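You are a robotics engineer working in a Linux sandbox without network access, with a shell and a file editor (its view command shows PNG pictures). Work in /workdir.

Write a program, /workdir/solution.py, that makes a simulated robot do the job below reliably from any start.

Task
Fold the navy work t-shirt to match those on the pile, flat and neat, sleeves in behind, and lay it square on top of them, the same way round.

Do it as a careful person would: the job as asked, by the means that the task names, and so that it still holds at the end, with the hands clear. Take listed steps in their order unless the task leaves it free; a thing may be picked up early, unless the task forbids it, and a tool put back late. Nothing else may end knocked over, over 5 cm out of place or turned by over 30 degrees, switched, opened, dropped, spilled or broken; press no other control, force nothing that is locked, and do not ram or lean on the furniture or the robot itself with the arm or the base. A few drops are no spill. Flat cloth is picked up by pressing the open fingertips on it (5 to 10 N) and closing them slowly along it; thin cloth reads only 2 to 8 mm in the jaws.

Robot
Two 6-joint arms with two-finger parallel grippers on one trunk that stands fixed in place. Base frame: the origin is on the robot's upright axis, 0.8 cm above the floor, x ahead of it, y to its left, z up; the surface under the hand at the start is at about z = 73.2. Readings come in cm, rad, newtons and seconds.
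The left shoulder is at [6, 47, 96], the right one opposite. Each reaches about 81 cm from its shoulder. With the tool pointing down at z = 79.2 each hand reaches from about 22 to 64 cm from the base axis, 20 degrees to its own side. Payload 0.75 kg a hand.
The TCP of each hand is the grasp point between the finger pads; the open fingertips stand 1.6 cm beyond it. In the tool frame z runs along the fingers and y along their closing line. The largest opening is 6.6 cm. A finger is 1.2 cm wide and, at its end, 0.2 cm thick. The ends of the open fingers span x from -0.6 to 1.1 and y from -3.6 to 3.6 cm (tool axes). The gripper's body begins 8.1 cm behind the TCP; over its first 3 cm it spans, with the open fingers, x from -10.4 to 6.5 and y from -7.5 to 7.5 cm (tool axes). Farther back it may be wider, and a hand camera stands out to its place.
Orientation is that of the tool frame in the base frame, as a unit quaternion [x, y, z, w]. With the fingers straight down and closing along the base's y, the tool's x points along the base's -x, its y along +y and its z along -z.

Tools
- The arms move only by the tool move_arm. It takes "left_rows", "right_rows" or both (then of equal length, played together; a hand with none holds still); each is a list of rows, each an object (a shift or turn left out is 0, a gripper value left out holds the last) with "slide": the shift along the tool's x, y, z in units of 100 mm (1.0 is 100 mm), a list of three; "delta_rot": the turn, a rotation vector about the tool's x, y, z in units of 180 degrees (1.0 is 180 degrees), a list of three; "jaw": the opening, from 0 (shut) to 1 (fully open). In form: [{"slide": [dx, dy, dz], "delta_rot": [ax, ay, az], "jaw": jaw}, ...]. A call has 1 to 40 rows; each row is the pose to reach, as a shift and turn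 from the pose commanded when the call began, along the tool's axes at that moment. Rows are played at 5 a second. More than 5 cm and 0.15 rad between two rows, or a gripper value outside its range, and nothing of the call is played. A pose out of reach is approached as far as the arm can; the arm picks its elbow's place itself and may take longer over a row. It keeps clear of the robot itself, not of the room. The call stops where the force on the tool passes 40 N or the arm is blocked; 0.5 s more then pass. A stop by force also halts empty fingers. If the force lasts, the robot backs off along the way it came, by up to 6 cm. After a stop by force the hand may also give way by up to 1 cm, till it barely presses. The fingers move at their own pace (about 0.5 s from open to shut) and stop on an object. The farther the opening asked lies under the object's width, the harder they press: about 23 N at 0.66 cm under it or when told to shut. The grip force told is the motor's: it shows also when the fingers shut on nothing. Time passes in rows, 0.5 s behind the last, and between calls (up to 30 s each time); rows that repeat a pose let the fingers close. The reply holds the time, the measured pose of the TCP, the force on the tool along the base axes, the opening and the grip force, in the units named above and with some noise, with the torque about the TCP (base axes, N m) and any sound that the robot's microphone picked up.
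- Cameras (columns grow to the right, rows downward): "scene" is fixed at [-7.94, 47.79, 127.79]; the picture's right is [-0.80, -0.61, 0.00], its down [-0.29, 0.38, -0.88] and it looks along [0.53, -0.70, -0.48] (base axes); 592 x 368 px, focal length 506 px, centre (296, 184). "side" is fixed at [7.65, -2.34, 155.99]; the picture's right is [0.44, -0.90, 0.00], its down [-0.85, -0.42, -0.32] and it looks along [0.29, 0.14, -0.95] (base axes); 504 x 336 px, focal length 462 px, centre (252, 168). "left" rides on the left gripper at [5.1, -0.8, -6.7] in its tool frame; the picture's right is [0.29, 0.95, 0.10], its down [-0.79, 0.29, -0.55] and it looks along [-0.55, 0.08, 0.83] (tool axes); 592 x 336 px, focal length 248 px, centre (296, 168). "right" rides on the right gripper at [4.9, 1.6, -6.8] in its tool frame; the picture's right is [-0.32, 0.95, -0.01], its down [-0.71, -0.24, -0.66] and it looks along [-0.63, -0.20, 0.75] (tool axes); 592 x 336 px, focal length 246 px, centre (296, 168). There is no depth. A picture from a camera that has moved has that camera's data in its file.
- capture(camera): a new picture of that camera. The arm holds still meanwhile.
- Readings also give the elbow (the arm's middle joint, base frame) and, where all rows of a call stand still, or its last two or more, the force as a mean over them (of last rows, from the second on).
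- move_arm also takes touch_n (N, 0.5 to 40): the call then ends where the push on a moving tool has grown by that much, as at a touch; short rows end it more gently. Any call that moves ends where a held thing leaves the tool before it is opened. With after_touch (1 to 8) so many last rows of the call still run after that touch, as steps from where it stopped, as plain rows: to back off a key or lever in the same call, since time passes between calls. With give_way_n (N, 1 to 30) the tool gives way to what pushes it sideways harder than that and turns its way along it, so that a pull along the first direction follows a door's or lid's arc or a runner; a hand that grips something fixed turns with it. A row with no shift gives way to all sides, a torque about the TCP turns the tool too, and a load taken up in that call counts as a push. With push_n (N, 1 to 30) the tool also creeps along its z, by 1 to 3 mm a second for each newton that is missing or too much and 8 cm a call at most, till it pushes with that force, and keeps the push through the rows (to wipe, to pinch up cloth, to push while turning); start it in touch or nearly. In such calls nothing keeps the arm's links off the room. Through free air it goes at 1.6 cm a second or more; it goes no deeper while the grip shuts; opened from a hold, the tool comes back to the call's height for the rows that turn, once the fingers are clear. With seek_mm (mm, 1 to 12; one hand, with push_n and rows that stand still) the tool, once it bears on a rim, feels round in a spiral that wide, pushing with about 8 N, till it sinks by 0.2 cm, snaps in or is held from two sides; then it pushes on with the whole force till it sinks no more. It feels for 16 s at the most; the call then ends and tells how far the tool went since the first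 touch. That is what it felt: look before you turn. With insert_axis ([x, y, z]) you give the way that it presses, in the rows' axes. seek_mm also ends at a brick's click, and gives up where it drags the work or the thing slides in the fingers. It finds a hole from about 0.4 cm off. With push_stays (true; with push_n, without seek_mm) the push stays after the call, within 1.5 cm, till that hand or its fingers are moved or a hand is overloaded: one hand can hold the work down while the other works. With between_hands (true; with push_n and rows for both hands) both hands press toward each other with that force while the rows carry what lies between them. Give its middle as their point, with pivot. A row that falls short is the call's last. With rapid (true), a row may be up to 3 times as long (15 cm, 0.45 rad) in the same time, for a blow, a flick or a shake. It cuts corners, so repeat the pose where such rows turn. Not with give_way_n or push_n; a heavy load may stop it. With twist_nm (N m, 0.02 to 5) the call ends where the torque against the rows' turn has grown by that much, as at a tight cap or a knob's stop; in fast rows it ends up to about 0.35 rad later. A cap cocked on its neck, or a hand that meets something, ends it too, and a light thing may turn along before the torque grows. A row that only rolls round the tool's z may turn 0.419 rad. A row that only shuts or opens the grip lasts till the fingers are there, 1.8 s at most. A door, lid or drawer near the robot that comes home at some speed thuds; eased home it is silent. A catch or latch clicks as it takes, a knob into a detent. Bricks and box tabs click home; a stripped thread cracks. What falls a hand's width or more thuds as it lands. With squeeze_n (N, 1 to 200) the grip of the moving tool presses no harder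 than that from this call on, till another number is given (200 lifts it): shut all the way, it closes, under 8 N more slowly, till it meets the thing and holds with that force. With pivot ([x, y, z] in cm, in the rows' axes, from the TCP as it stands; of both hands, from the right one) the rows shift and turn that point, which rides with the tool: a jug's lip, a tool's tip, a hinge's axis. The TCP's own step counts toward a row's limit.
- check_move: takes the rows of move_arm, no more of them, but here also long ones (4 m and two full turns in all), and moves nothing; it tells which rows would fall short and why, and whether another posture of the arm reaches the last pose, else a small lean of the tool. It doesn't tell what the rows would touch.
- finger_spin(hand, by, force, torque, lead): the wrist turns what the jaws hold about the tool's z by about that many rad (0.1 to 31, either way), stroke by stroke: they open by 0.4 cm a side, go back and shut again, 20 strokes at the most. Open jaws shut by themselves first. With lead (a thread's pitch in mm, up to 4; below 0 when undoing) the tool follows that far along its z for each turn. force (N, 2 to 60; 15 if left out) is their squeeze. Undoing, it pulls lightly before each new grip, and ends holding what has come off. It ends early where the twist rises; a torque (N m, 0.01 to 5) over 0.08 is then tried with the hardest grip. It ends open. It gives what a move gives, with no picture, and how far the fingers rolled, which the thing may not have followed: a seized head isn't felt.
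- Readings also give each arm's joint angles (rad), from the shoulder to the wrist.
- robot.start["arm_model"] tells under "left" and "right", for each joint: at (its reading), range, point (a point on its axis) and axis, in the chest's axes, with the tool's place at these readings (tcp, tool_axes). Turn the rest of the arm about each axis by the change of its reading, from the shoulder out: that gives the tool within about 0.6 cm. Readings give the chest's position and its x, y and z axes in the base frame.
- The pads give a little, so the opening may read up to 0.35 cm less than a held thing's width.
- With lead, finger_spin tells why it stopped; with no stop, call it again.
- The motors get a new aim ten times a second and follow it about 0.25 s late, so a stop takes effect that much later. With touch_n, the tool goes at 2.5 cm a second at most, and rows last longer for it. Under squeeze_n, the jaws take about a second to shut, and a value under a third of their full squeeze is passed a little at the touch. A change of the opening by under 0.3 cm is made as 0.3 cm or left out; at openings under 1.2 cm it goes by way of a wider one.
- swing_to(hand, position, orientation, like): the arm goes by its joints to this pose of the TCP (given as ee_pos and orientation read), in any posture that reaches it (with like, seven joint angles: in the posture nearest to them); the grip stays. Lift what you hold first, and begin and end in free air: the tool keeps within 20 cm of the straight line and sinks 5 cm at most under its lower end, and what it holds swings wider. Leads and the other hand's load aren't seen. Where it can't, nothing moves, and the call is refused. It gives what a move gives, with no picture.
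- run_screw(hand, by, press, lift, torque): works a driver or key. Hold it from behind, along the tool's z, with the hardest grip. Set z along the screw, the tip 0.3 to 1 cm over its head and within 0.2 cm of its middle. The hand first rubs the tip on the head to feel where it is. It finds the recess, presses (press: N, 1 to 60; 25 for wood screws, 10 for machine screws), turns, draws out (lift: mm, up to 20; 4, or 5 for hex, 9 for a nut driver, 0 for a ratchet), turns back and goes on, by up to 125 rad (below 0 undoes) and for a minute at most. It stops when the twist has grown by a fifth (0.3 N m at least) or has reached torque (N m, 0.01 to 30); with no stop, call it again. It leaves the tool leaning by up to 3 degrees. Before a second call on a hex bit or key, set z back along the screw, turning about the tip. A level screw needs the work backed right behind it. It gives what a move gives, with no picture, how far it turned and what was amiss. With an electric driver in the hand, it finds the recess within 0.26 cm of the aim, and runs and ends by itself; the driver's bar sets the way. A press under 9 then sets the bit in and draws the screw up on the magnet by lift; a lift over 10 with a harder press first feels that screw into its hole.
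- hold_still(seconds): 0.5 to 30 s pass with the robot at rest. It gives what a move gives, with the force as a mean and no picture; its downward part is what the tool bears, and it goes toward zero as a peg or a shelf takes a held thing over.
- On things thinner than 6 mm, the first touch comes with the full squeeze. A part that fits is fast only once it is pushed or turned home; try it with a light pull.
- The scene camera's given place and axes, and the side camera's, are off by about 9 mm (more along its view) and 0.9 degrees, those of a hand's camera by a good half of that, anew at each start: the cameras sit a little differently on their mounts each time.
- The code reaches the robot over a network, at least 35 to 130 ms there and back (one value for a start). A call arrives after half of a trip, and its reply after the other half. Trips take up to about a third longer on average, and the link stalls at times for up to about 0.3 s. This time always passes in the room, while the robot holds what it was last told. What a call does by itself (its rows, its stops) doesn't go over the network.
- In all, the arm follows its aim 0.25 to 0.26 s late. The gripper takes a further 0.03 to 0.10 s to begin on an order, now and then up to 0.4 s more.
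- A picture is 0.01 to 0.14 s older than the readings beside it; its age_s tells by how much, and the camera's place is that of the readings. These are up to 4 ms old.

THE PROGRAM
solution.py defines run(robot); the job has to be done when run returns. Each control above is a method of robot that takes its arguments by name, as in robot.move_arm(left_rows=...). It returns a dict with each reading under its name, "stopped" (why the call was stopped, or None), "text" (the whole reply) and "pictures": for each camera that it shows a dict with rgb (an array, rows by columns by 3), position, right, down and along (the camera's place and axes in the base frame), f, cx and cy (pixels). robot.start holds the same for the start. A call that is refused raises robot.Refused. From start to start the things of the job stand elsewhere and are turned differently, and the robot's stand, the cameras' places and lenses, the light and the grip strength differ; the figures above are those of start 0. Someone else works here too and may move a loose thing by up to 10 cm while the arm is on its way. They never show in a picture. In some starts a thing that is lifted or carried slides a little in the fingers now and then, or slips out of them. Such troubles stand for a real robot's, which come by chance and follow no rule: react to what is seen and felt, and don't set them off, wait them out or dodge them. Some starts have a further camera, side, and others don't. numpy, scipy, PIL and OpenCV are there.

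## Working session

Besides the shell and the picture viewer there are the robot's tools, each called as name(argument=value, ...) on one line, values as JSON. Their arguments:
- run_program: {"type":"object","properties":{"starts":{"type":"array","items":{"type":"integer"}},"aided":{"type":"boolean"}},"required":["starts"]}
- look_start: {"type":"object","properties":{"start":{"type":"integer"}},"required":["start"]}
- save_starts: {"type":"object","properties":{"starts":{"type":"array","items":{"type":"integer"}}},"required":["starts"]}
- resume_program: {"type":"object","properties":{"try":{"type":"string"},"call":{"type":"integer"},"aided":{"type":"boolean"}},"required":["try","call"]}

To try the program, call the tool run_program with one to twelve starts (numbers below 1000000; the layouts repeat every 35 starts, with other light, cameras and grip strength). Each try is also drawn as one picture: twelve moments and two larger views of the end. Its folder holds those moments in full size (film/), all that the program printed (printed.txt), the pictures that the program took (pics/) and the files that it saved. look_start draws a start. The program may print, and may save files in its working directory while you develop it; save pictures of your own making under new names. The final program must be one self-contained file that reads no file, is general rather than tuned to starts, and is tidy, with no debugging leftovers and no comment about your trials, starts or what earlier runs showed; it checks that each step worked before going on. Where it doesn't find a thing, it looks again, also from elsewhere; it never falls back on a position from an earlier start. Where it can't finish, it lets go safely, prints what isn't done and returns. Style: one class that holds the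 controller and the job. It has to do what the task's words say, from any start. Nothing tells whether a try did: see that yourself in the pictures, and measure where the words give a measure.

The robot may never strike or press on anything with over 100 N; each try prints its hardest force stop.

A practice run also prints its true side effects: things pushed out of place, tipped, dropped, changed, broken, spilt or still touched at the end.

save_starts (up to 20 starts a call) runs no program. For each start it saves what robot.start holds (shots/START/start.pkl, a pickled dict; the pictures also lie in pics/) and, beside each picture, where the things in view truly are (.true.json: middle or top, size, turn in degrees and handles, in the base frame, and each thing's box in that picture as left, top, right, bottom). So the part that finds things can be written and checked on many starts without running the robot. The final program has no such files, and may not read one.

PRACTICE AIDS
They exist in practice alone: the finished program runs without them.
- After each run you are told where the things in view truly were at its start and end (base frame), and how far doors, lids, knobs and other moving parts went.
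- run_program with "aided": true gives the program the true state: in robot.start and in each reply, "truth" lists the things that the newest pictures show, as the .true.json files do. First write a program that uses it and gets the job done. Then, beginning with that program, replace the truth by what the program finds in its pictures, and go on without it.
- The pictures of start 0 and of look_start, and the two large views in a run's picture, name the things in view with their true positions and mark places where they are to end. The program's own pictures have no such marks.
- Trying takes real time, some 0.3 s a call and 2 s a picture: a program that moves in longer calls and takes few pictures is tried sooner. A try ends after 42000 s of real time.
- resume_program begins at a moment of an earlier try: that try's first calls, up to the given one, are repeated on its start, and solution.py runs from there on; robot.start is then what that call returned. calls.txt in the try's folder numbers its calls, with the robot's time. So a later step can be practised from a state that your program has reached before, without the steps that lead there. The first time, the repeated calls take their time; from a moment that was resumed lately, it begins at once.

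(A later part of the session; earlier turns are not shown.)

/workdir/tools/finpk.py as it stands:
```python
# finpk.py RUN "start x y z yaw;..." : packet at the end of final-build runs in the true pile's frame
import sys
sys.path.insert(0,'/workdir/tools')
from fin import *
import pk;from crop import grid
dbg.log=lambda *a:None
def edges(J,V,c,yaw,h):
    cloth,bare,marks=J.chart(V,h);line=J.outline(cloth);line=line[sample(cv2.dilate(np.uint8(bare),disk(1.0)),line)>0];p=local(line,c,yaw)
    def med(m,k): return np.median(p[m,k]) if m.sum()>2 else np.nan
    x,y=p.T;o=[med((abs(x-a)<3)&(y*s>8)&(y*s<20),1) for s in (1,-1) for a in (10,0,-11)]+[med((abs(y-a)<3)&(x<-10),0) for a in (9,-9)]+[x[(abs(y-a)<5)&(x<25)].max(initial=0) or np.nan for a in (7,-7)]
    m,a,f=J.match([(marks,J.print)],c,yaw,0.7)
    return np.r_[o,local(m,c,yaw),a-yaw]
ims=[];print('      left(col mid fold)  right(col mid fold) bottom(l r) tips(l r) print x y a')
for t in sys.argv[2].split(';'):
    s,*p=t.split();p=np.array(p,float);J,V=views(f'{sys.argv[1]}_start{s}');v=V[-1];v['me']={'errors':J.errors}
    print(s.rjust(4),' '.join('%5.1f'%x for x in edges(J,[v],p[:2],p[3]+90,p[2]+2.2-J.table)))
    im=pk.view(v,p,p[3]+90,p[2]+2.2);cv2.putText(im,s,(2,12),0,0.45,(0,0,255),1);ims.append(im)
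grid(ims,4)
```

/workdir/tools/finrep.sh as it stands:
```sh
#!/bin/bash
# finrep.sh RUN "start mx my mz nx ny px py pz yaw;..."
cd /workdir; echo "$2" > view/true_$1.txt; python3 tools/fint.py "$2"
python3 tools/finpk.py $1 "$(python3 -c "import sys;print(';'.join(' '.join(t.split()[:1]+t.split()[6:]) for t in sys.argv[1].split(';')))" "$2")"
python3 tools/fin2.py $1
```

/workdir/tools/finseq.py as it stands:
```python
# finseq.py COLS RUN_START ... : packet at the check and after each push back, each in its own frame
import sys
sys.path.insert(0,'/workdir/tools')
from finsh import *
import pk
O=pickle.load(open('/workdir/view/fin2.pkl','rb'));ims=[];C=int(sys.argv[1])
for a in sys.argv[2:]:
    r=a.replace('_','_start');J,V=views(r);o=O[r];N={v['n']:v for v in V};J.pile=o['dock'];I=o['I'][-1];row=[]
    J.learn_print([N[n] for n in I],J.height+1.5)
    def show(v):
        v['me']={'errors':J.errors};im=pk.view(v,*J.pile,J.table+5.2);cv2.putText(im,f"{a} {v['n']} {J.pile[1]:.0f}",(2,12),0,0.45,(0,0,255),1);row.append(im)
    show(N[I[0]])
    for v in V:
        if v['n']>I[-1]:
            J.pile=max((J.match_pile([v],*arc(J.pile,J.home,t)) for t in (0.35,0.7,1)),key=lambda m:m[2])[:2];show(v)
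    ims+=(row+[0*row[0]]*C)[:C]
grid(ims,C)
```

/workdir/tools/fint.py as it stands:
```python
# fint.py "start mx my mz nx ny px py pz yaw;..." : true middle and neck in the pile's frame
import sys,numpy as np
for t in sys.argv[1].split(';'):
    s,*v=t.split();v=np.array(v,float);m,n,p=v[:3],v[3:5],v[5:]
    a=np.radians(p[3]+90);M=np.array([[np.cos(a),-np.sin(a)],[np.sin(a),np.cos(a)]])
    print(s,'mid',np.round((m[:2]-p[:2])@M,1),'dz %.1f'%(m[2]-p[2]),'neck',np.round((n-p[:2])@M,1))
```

run_program(starts=[556,557,558,559,560,561,562,563,564,565,566,567])

```text
start 556: the program ran to its end; ended at 245 s after 147 calls; force stops 0; side effects: none; picture: runs/102_start556/film.png
truly, at the start (base frame, cm): navy work t-shirt middle [40.6, 7.6, 75.9], its own corners (two of the hem, then the upper outer ends) [[30.4, -9.2, 74.4], [23.1, 19.5, 74.6], [43.2, 31.8, 74.6], [46.4, -10.5, 76.6]], the middle of its top edge [52.9, 13.6, 75.0], 32% lying open; folded work t-shirt middle [48.7, -38.0, 77.1], turned -92.0 degrees; folded work t-shirt middle [49.2, -39.1, 75.1], turned -95.0 degrees
truly, at the end (base frame, cm): navy work t-shirt middle [47.1, -36.8, 79.3], its own corners (two of the hem, then the upper outer ends) [[57.5, -35.1, 78.6], [59.8, -43.7, 78.3], [55.4, -37.8, 80.1], [55.9, -43.0, 78.2]], the middle of its top edge [65.6, -36.6, 78.3], 29% lying open; folded work t-shirt middle [47.8, -36.6, 77.1], turned -93.0 degrees; folded work t-shirt middle [49.1, -37.9, 75.1], turned -94.0 degrees; punch comb middle [51.8, 65.9, 77.7], turned -90.0 degrees

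start 557: the program ran to its end; ended at 244 s after 145 calls; force stops 0; side effects: none; picture: runs/102_start557/film.png
truly, at the start (base frame, cm): navy work t-shirt middle [40.2, -5.1, 75.2], its own corners (two of the hem, then the upper outer ends) [[26.6, -19.3, 73.6], [25.7, 10.3, 73.9], [48.1, 17.8, 73.9], [41.9, -24.1, 75.9]], the middle of its top edge [53.5, -2.0, 74.3], 32% lying open; folded work t-shirt middle [56.4, -49.3, 76.4], turned -75.0 degrees; folded work t-shirt middle [56.9, -49.5, 74.3], turned -77.0 degrees
truly, at the end (base frame, cm): navy work t-shirt middle [55.7, -51.9, 78.6], its own corners (two of the hem, then the upper outer ends) [[67.3, -46.7, 77.6], [69.3, -53.2, 77.5], [63.0, -48.8, 79.2], [63.6, -56.6, 77.8]], the middle of its top edge [72.8, -46.0, 77.5], 27% lying open; punch comb middle [49.0, 60.4, 77.0], turned -88.0 degrees; folded work t-shirt middle [55.4, -51.2, 76.4], turned -76.0 degrees; punch comb middle [48.9, 65.2, 77.1], turned -88.0 degrees; folded work t-shirt middle [56.3, -51.5, 74.3], turned -77.0 degrees; punch comb middle [48.7, 70.0, 77.1], turned -88.0 degrees

start 558: the program ran to its end; ended at 266 s after 157 calls; force stops 0; side effects: none; picture: runs/102_start558/film.png
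truly, at the start (base frame, cm): navy work t-shirt middle [38.8, 17.9, 74.9], its own corners (two of the hem, then the upper outer ends) [[24.2, 4.7, 73.4], [25.4, 34.3, 73.7], [48.3, 40.2, 73.7], [39.0, -1.2, 75.6]], the middle of its top edge [52.3, 20.0, 74.1], 32% lying open; folded work t-shirt middle [48.7, -32.6, 76.2], turned -79.0 degrees; folded work t-shirt middle [49.2, -32.4, 74.1], turned -82.0 degrees
truly, at the end (base frame, cm): navy work t-shirt middle [46.5, -32.3, 78.3], its own corners (two of the hem, then the upper outer ends) [[55.9, -31.5, 78.1], [60.0, -34.0, 77.7], [53.8, -25.3, 78.1], [54.0, -36.3, 77.2]], the middle of its top edge [63.8, -28.7, 77.3], 28% lying open; folded work t-shirt middle [47.8, -32.3, 76.2], turned -76.0 degrees; folded work t-shirt middle [48.8, -32.2, 74.1], turned -80.0 degrees

start 559: the program ran to its end; ended at 280 s after 162 calls; force stops 0; side effects: none; picture: runs/102_start559/film.png
truly, at the start (base frame, cm): navy work t-shirt middle [43.3, 19.7, 75.9], its own corners (two of the hem, then the upper outer ends) [[28.3, 7.0, 74.3], [30.5, 36.6, 74.6], [53.5, 41.7, 74.6], [43.0, 0.7, 76.6]], the middle of its top edge [56.9, 21.5, 75.0], 31% lying open; folded work t-shirt middle [54.8, -33.8, 77.1], turned -89.0 degrees; folded work t-shirt middle [55.4, -34.7, 75.1], turned -92.0 degrees; punch comb middle [53.4, 78.1, 77.7], turned -89.0 degrees
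truly, at the end (base frame, cm): navy work t-shirt middle [52.0, -35.1, 79.2], its own corners (two of the hem, then the upper outer ends) [[62.3, -30.9, 79.2], [65.8, -39.6, 78.6], [62.2, -30.5, 79.6], [56.9, -40.1, 78.2]], the middle of its top edge [70.6, -34.3, 78.3], 28% lying open; folded work t-shirt middle [54.4, -35.1, 77.1], turned -90.0 degrees; folded work t-shirt middle [54.8, -35.9, 75.1], turned -90.0 degrees

start 560: the program ran to its end; ended at 289 s after 158 calls; force stops 0; side effects: none; picture: runs/102_start560/film.png
truly, at the start (base frame, cm): navy work t-shirt middle [36.8, 7.3, 76.5], its own corners (two of the hem, then the upper outer ends) [[23.5, -7.2, 74.9], [22.0, 22.5, 75.2], [44.1, 30.5, 75.2], [38.9, -11.6, 77.2]], the middle of its top edge [50.0, 10.8, 75.6], 32% lying open; folded work t-shirt middle [47.8, -39.8, 77.7], turned -90.0 degrees; folded work t-shirt middle [48.4, -41.1, 75.6], turned -92.0 degrees
truly, at the end (base frame, cm): navy work t-shirt middle [45.3, -38.2, 79.8], its own corners (two of the hem, then the upper outer ends) [[56.9, -35.5, 79.2], [56.2, -43.1, 79.7], [53.9, -36.2, 80.3], [56.1, -44.0, 78.8]], the middle of its top edge [63.8, -37.4, 79.3], 29% lying open; folded work t-shirt middle [47.0, -38.5, 77.7], turned -91.0 degrees; folded work t-shirt middle [47.3, -39.9, 75.6], turned -90.0 degrees; punch comb middle [43.0, 67.7, 78.3], turned -84.0 degrees

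start 561: the program ran to its end; ended at 234 s after 143 calls; force stops 0; side effects: none; picture: runs/102_start561/film.png
truly, at the start (base frame, cm): navy work t-shirt middle [46.6, 5.2, 75.6], its own corners (two of the hem, then the upper outer ends) [[31.0, -6.8, 74.0], [34.7, 22.6, 74.3], [57.9, 26.7, 74.3], [45.4, -13.8, 76.3]], the middle of its top edge [60.3, 6.3, 74.7], 32% lying open
truly, at the end (base frame, cm): navy work t-shirt middle [59.0, -39.9, 78.9], its own corners (two of the hem, then the upper outer ends) [[69.7, -35.1, 78.0], [72.8, -45.2, 78.2], [65.5, -35.8, 78.8], [67.3, -43.0, 77.9]], the middle of its top edge [77.4, -37.3, 77.9], 29% lying open; folded work t-shirt middle [60.1, -40.0, 76.8], turned -81.0 degrees; folded work t-shirt middle [60.6, -40.7, 74.7], turned -82.0 degrees

start 562: the program ran to its end; ended at 230 s after 141 calls; force stops 0; side effects: none; picture: runs/102_start562/film.png
truly, at the start (base frame, cm): navy work t-shirt middle [41.8, 16.7, 75.4], its own corners (two of the hem, then the upper outer ends) [[26.9, 3.9, 73.8], [29.0, 33.5, 74.1], [51.9, 38.8, 74.1], [41.6, -2.4, 76.1]], the middle of its top edge [55.4, 18.5, 74.5], 32% lying open
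truly, at the end (base frame, cm): navy work t-shirt middle [52.2, -37.8, 78.8], its own corners (two of the hem, then the upper outer ends) [[61.4, -36.4, 78.1], [64.5, -42.8, 78.4], [60.3, -35.1, 79.4], [60.2, -41.5, 77.7]], the middle of its top edge [70.8, -37.6, 77.7], 30% lying open; folded work t-shirt middle [53.8, -37.7, 76.6], turned -90.0 degrees; folded work t-shirt middle [54.4, -39.1, 74.5], turned -93.0 degrees

start 563: the program ran to its end; ended at 262 s after 157 calls; force stops 0; side effects: none; picture: runs/102_start563/film.png
truly, at the start (base frame, cm): navy work t-shirt middle [35.2, 6.3, 75.5], its own corners (two of the hem, then the upper outer ends) [[22.8, -8.9, 74.0], [19.6, 20.6, 74.2], [41.3, 29.9, 74.2], [38.4, -12.5, 76.2]], the middle of its top edge [48.3, 10.5, 74.6], 32% lying open
truly, at the end (base frame, cm): navy work t-shirt middle [47.0, -36.5, 79.0], its own corners (two of the hem, then the upper outer ends) [[54.4, -39.9, 79.1], [58.7, -38.3, 79.2], [54.6, -32.6, 79.1], [57.4, -41.7, 78.1]], the middle of its top edge [66.6, -33.4, 77.4], 29% lying open; folded work t-shirt middle [47.7, -36.3, 76.7], turned -81.0 degrees; folded work t-shirt middle [49.1, -36.6, 74.7], turned -84.0 degrees; punch comb middle [40.5, 67.6, 77.3], turned -85.0 degrees; punch comb middle [40.1, 72.4, 77.4], turned -85.0 degrees

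start 564: the program ran to its end; ended at 226 s after 133 calls; force stops 0; side effects: none; picture: runs/102_start564/film.png
truly, at the start (base frame, cm): navy work t-shirt middle [46.4, 0.4, 75.5], its own corners (two of the hem, then the upper outer ends) [[29.6, -10.0, 74.0], [36.2, 19.0, 74.2], [59.7, 20.6, 74.3], [43.2, -18.4, 76.2]], the middle of its top edge [60.1, 0.1, 74.6], 32% lying open; folded work t-shirt middle [50.1, -48.0, 76.7], turned -82.0 degrees; folded work t-shirt middle [50.5, -48.5, 74.7], turned -84.0 degrees
truly, at the end (base frame, cm): navy work t-shirt middle [49.7, -49.9, 78.9], its own corners (two of the hem, then the upper outer ends) [[61.8, -46.8, 78.1], [61.9, -52.2, 78.2], [56.7, -46.5, 78.6], [59.0, -55.1, 77.8]], the middle of its top edge [68.0, -47.5, 77.9], 28% lying open; folded work t-shirt middle [49.9, -49.3, 76.7], turned -84.0 degrees; folded work t-shirt middle [50.9, -49.7, 74.7], turned -85.0 degrees

start 565: the program ran to its end; ended at 249 s after 142 calls; force stops 0; side effects: none; picture: runs/102_start565/film.png
truly, at the start (base frame, cm): navy work t-shirt middle [43.7, -2.8, 76.1], its own corners (two of the hem, then the upper outer ends) [[27.9, -14.5, 74.5], [32.0, 14.9, 74.8], [55.3, 18.6, 74.8], [42.2, -21.8, 76.8]], the middle of its top edge [57.4, -1.9, 75.2], 31% lying open; folded work t-shirt middle [52.5, -50.9, 77.3], turned -97.0 degrees; folded work t-shirt middle [52.8, -51.7, 75.2], turned -99.0 degrees
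truly, at the end (base frame, cm): navy work t-shirt middle [51.0, -49.6, 79.3], its own corners (two of the hem, then the upper outer ends) [[62.1, -47.0, 79.8], [60.4, -54.8, 79.5], [56.8, -48.5, 80.0], [59.2, -55.2, 78.9]], the middle of its top edge [69.8, -53.1, 78.4], 30% lying open; folded work t-shirt middle [51.6, -49.4, 77.3], turned -99.0 degrees; folded work t-shirt middle [52.5, -50.5, 75.2], turned -100.0 degrees; punch comb middle [48.4, 60.8, 77.9], turned -87.0 degrees; punch comb middle [48.2, 65.6, 78.0], turned -87.0 degrees; punch comb middle [47.9, 70.3, 78.0], turned -87.0 degrees

start 566: the program ran to its end; ended at 252 s after 149 calls; force stops 0; side effects: none; picture: runs/102_start566/film.png
truly, at the start (base frame, cm): navy work t-shirt middle [44.9, 1.3, 76.5], its own corners (two of the hem, then the upper outer ends) [[29.5, -11.0, 75.0], [32.6, 18.5, 75.2], [55.7, 23.0, 75.2], [44.0, -17.8, 77.2]], the middle of its top edge [58.5, 2.6, 75.6], 32% lying open; folded work t-shirt middle [49.2, -40.7, 77.7], turned -77.0 degrees; folded work t-shirt middle [49.7, -41.0, 75.7], turned -80.0 degrees
truly, at the end (base frame, cm): navy work t-shirt middle [46.5, -39.2, 79.9], its own corners (two of the hem, then the upper outer ends) [[56.1, -34.1, 79.3], [58.9, -40.2, 79.3], [54.8, -35.0, 80.7], [55.2, -42.5, 78.8]], the middle of its top edge [65.1, -35.2, 78.9], 30% lying open; folded work t-shirt middle [48.0, -39.3, 77.7], turned -78.0 degrees; folded work t-shirt middle [48.4, -40.3, 75.7], turned -76.0 degrees

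start 567: the program ran to its end; ended at 265 s after 150 calls; force stops 0; side effects: none; picture: runs/102_start567/film.png
truly, at the start (base frame, cm): navy work t-shirt middle [35.0, -2.2, 75.9], its own corners (two of the hem, then the upper outer ends) [[19.8, -14.7, 74.3], [22.4, 14.9, 74.6], [45.5, 19.7, 74.6], [34.4, -21.2, 76.6]], the middle of its top edge [48.6, -0.6, 75.0], 32% lying open; folded work t-shirt middle [44.0, -50.1, 77.1], turned -86.0 degrees; folded work t-shirt middle [44.5, -50.1, 75.1], turned -89.0 degrees
truly, at the end (base frame, cm): navy work t-shirt middle [43.3, -49.1, 79.2], its own corners (two of the hem, then the upper outer ends) [[53.6, -46.2, 79.2], [56.8, -54.2, 79.0], [52.3, -45.4, 79.2], [52.1, -54.6, 78.2]], the middle of its top edge [62.2, -46.9, 77.8], 29% lying open; folded work t-shirt middle [43.5, -49.2, 77.1], turned -85.0 degrees; folded work t-shirt middle [43.9, -49.5, 75.1], turned -87.0 degrees; punch comb middle [57.1, 57.8, 77.7], turned -97.0 degrees; punch comb middle [57.7, 62.6, 77.8], turned -97.0 degrees
```

save_starts(starts=[556,557,558,559,560,561,562,563,564,565,566,567])

```text
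shots/556: start.pkl, pics/000_scene.true.json, pics/000_right.true.json, pics/000_left.true.json, pics/000_side.true.json
shots/557: start.pkl, pics/000_scene.true.json, pics/000_right.true.json, pics/000_left.true.json, pics/000_side.true.json
shots/558: start.pkl, pics/000_scene.true.json, pics/000_right.true.json, pics/000_left.true.json, pics/000_side.true.json
shots/559: start.pkl, pics/000_scene.true.json, pics/000_right.true.json, pics/000_left.true.json, pics/000_side.true.json
shots/560: start.pkl, pics/000_scene.true.json, pics/000_right.true.json, pics/000_left.true.json, pics/000_side.true.json
shots/561: start.pkl, pics/000_scene.true.json, pics/000_right.true.json, pics/000_left.true.json, pics/000_side.true.json
shots/562: start.pkl, pics/000_scene.true.json, pics/000_right.true.json, pics/000_left.true.json, pics/000_side.true.json
shots/563: start.pkl, pics/000_scene.true.json, pics/000_right.true.json, pics/000_left.true.json, pics/000_side.true.json
shots/564: start.pkl, pics/000_scene.true.json, pics/000_right.true.json, pics/000_left.true.json, pics/000_side.true.json
shots/565: start.pkl, pics/000_scene.true.json, pics/000_right.true.json, pics/000_left.true.json, pics/000_side.true.json
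shots/566: start.pkl, pics/000_scene.true.json, pics/000_right.true.json, pics/000_left.true.json, pics/000_side.true.json
shots/567: start.pkl, pics/000_scene.true.json, pics/000_right.true.json, pics/000_left.true.json, pics/000_side.true.json
```

```bash
cd /workdir; tools/finrep.sh 102 "556 47.1 -36.8 79.3 65.6 -36.6 47.8 -36.6 77.1 -93;557 55.7 -51.9 78.6 72.8 -46.0 55.4 -51.2 76.4 -76;558 46.5 -32.3 78.3 63.8 -28.7 47.8 -32.3 76.2 -76;559 52.0 -35.1 79.2 70.6 -34.3 54.4 -35.1 77.1 -90;560 45.3 -38.2 79.8 63.8 -37.4 47.0 -38.5 77.7 -91;561 59.0 -39.9 78.9 77.4 -37.3 60.1 -40.0 76.8 -81;562 52.2 -37.8 78.8 70.8 -37.6 53.8 -37.7 76.6 -90;563 47.0 -36.5 79.0 66.6 -33.4 47.7 -36.3 76.7 -81;564 49.7 -49.9 78.9 68.0 -47.5 49.9 -49.3 76.7 -84;565 51.0 -49.6 79.3 69.8 -53.1 51.6 -49.4 77.3 -99;566 46.5 -39.2 79.9 65.1 -35.2 48.0 -39.3 77.7 -78;567 43.3 -49.1 79.2 62.2 -46.9 43.5 -49.2 77.1 -85"
```

```text
556 mid [-0.7 -0.2] dz 2.2 neck [17.8  0.9]
557 mid [ 0.1 -0.8] dz 2.2 neck [18.1  0.8]
558 mid [-1.3  0.3] dz 2.1 neck [16.4 -0.4]
559 mid [-2.4  0. ] dz 2.1 neck [16.2  0.8]
560 mid [-1.7  0.3] dz 2.1 neck [16.8  1.4]
561 mid [-1.1  0.3] dz 2.1 neck [17.5 -0. ]
562 mid [-1.6 -0.1] dz 2.2 neck [17.   0.1]
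563 mid [-0.7 -0.1] dz 2.3 neck [19.1 -0.1]
564 mid [-0.3 -0.6] dz 2.2 neck [18.2 -0.1]
565 mid [-0.6 -0.3] dz 2.0 neck [18.6 -0.8]
566 mid [-1.4  0.4] dz 2.2 neck [17.6  0.5]
567 mid [-0.2  0.1] dz 2.1 neck [18.8  0.7]
      left(col mid fold)  right(col mid fold) bottom(l r) tips(l r) print x y a
 556  14.8   nan  12.8 -13.7 -13.9 -13.7 -18.1 -17.5  17.2  17.7   2.3   1.6  -3.5
 557   nan  12.8  12.8 -13.9 -12.9 -13.9 -16.8 -17.0  18.1  18.8   3.4   1.0   1.4
 558   nan   nan  13.8 -13.4 -12.9 -12.5 -18.4 -17.6  18.4  18.0   2.6   1.2  -0.8
 559  14.3  13.9  13.5 -13.8 -13.4 -13.7 -19.2 -18.2  16.5  17.3   0.8   0.1   3.5
 560  15.7  14.5  12.6 -13.7 -13.7 -13.9 -18.4 -17.7  18.0  18.0   1.6   1.9   5.2
 561   nan  13.8  13.5 -14.7 -14.2 -14.4 -18.1 -18.7  17.0  17.6   1.4   0.4   1.4
 562  14.3  14.1  13.1 -14.7 -14.1 -14.7 -18.4 -18.0  18.5  17.8   2.5   0.1   0.3
 563  13.4   nan  12.5 -14.1 -13.5 -13.3 -17.7 -18.0  17.9  18.1   3.0   0.5  -9.2
 564   nan  12.5  12.5 -14.2 -13.7 -14.3 -17.2 -17.3  18.2  18.5   2.9   0.1   0.8
 565   nan   nan  13.2 -14.0 -14.4 -15.0 -17.6 -17.9  17.2  17.5   3.1   1.0   5.8
 566   nan  14.4   nan -13.8 -13.5 -13.7   nan -18.4  17.4  17.5   1.5   1.2  -0.2
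 567   nan  13.5  13.5 -14.3 -13.9 -13.3 -17.7 -18.4  18.0  18.3   3.3   0.8  -0.5
start size edge L | sh(print frame) w0 | dock | bottom top beyond px py pa miss
556  35.1  26.2  18.8  27.7 |   9.9 -12.6 -17.7 -10.9 |  -2.9   0.2   3.0 | -17.6  17.6   1.6   2.1   1.8  -0.8   0.0 |
557  35.5  27.7  18.3  27.5 |   9.0 -13.5 -18.4 -11.6 |  -2.8   0.6   1.9 | -16.3  18.4   1.7   2.5   1.7  -0.6   1.1 |
558  35.5  27.5  17.7  27.4 |   9.7 -13.4 -17.8 -11.8 |  -2.4   0.3   1.3 | -17.3  17.6   0.8   2.1   1.0  -2.5   0.1 |
559  34.6  27.2  22.8  28.2 |  10.3 -13.3 -17.9 -11.4 |  -1.8  -1.9   5.1 | -18.9  15.3   2.4  -0.1   0.6   1.4  -1.8 | -18.0  15.8   1.3   0.9   0.8   0.0  -1.1 |
560  35.2  27.5  18.4  28.6 |   9.8 -13.6 -18.8 -12.1 |  -1.8  -1.1   3.3 | -17.0  18.2   1.4   2.5   1.9  -3.4   0.6 | -17.3  17.2   1.4   1.6   2.2   1.7  -0.0 |
561  36.1  27.6  27.9  28.1 |  10.5 -13.5 -17.6 -11.8 |  -2.9   0.2   2.5 | -17.6  16.7   1.7   1.5   1.5  -1.2  -0.4 |
562  35.8  27.8  21.7  27.6 |   9.7 -13.7 -17.8 -11.9 |  -3.5   0.4   3.3 | -19.3  16.9   1.4   1.5   1.1   0.4  -1.2 |
563  35.8  27.8  16.8  28.2 |   9.1 -13.6 -19.0 -11.5 |  -1.2   1.8   1.9 | -16.9  18.8   1.1   3.1   1.5  -2.8   1.0 |
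564  36.1  27.9  25.3  28.4 |  10.6 -13.6 -17.8 -12.4 |  -3.0  -0.2   2.5 | -17.3  18.0   0.8   2.0   1.1  -0.5   0.3 |
565  35.8  27.5  18.8  28.5 |   9.1 -13.6 -19.3 -11.7 |  -2.1  -0.4   2.6 | -16.9  18.0   1.1   2.8   1.9  -4.6   0.6 |
566  35.6  27.5  22.4  29.4 |  10.8 -13.4 -18.7 -12.2 |  -0.8  -2.8   1.5 | -18.3  17.5   1.4   2.5   2.1  -0.7  -0.4 |
567  36.2  27.9  19.2  28.8 |   9.8 -13.5 -18.9 -11.6 |   2.5  -1.5   8.3 | -17.4  18.4   1.3   3.1   1.9  -1.8   0.5 |
```

View /workdir/view/a.png

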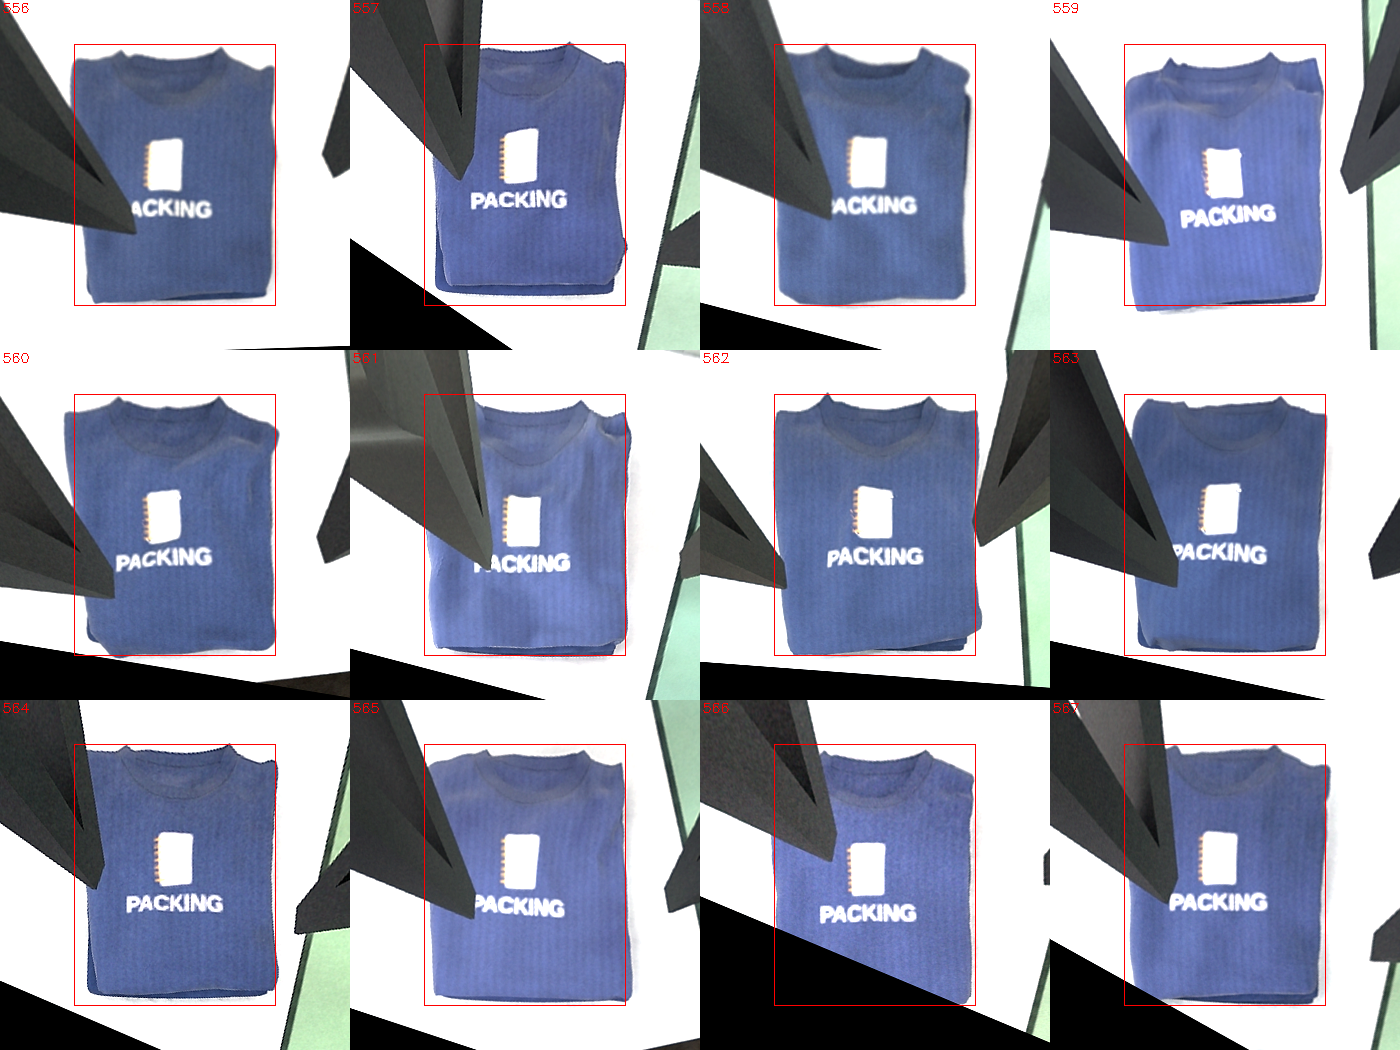

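```bash
cd /workdir && python3 tools/finseq.py 4 102_557 102_559 102_561 102_564; cat runs/102_start*/printed.txt | head; sed -n 1,40p tools/slips.py
```

```text
import glob,re,sys
# per stage: pinch width/force and the widths later while carrying
runs=sys.argv[2:]
stage=sys.argv[1]
for r in runs:
  for d in sorted(glob.glob(f'runs/{r}_start*')):
    try: L=open(d+'/log.txt').read().split('\n')
    except: continue
    idx=[i for i,l in enumerate(L) if l.startswith('PINCH '+stage)]
    if not idx: continue
    out={'l':[], 'r':[]}
    tr=''
    for l in L[idx[0]-1:idx[-1]+6]:
        if l.startswith('TROUBLE'): tr=l[:70]; break
        if l.startswith('==='): break
        for h,w,f in re.findall(r'\| ([lr]) \[.*?w=([\d.]+)/(\d+)',l):
            if float(w)<1.3: out[h].append(f'{w}/{f}')
            elif out[h] and out[h][-1]!='|': out[h].append('|')
    print(d[5:].replace('start',''),'L',' '.join(out['l']).replace('0.','.'),' R',' '.join(out['r']).replace('0.','.'),tr)
```

View /workdir/view/a.png

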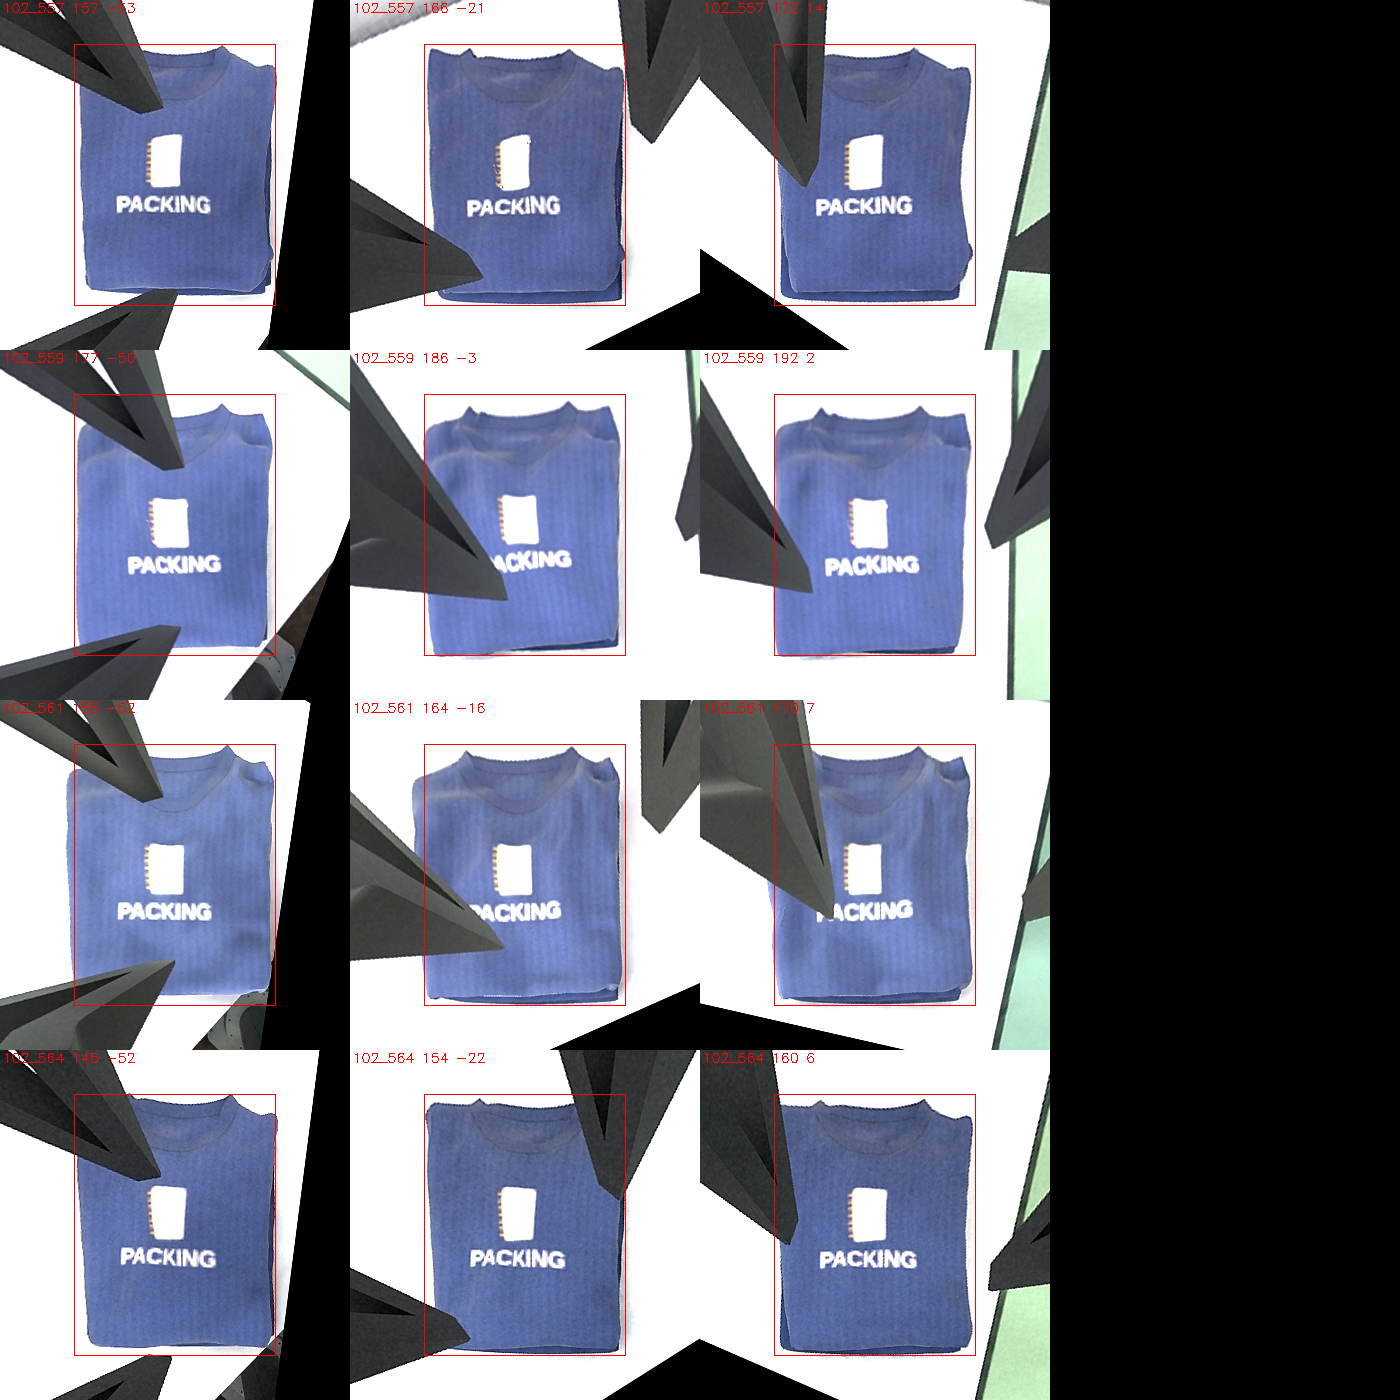

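```bash
cd /workdir; cmp solution.py old/final_102.py && echo same
for d in runs/102_start*; do echo -n "${d: -3} printed=$(wc -c < $d/printed.txt) "; ls $d/pics | grep 'png$' | grep -v '^000' | grep -E 'left|right' | tail -n +15 | sed 's/.*_\(.\).*/\1/' | tr -d '\n'; echo; done
python3 - <<'E'
import cv2,numpy as np
fs=['runs/102_start561/pics/164_right.png','runs/102_start559/pics/192_right.png']
ims=[cv2.resize(cv2.imread(f),(1184,672),interpolation=cv2.INTER_CUBIC) for f in fs]
cv2.imwrite('view/raw_561_559.png',np.vstack(ims))
E
```

```text
same
556 printed=0 rlrlrlrlrlrlrlrrrrlrrrrrrr
557 printed=0 rlrlrlrlrlrlrlrrrrrlrrrrrr
558 printed=0 rlrlrlrlrlrlrlrrrrrlrrrrrrr
559 printed=0 rlrlrlrlrlrlrlrrrrrlrrrrrrrr
560 printed=0 lrlrlrlrlrlrlrrrrrlrrrrrrrrr
561 printed=0 rlrlrlrlrlrlrlrrrrlrrrrrr
562 printed=0 rlrlrlrlrlrlrlrrrrlrrrrrr
563 printed=0 rlrlrlrlrlrlrlrrrrrlrrrrrrr
564 printed=0 lrlrlrlrlrlrlrrrrlrrrrrr
565 printed=0 lrlrlrlrlrlrlrrrrlrrrrrrr
566 printed=0 lrlrlrlrlrlrlrrrrrlrrrrrrrr
567 printed=0 lrlrlrlrlrlrlrrrrlrrrrrrrr
```

View /workdir/view/raw_561_559.png

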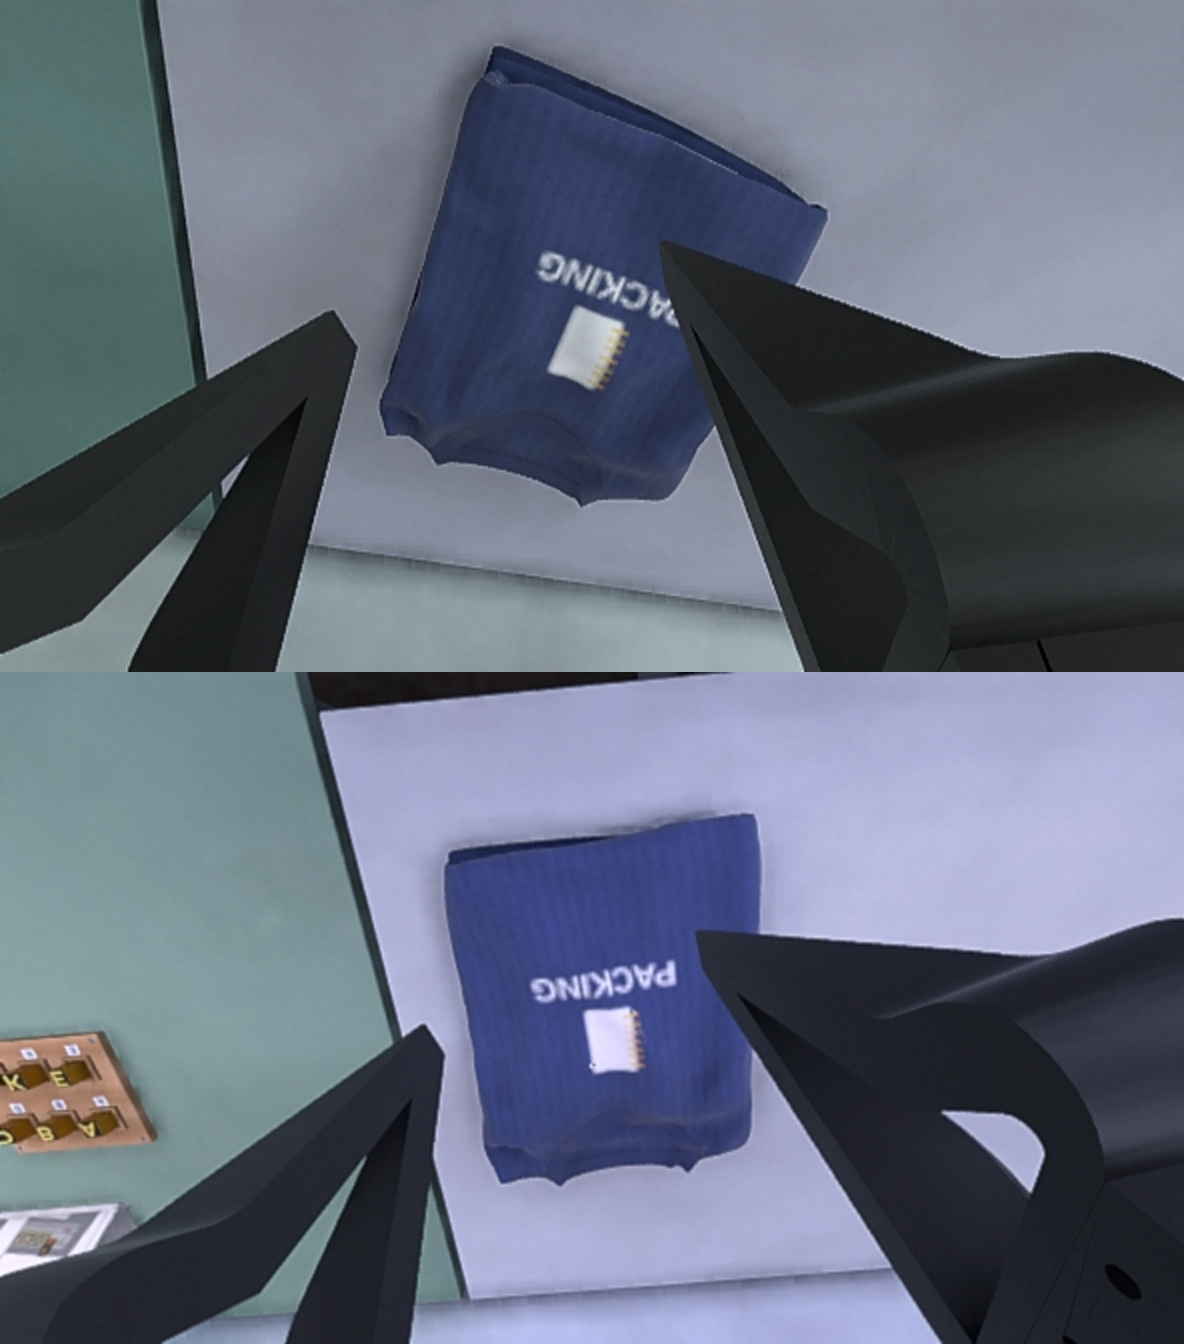

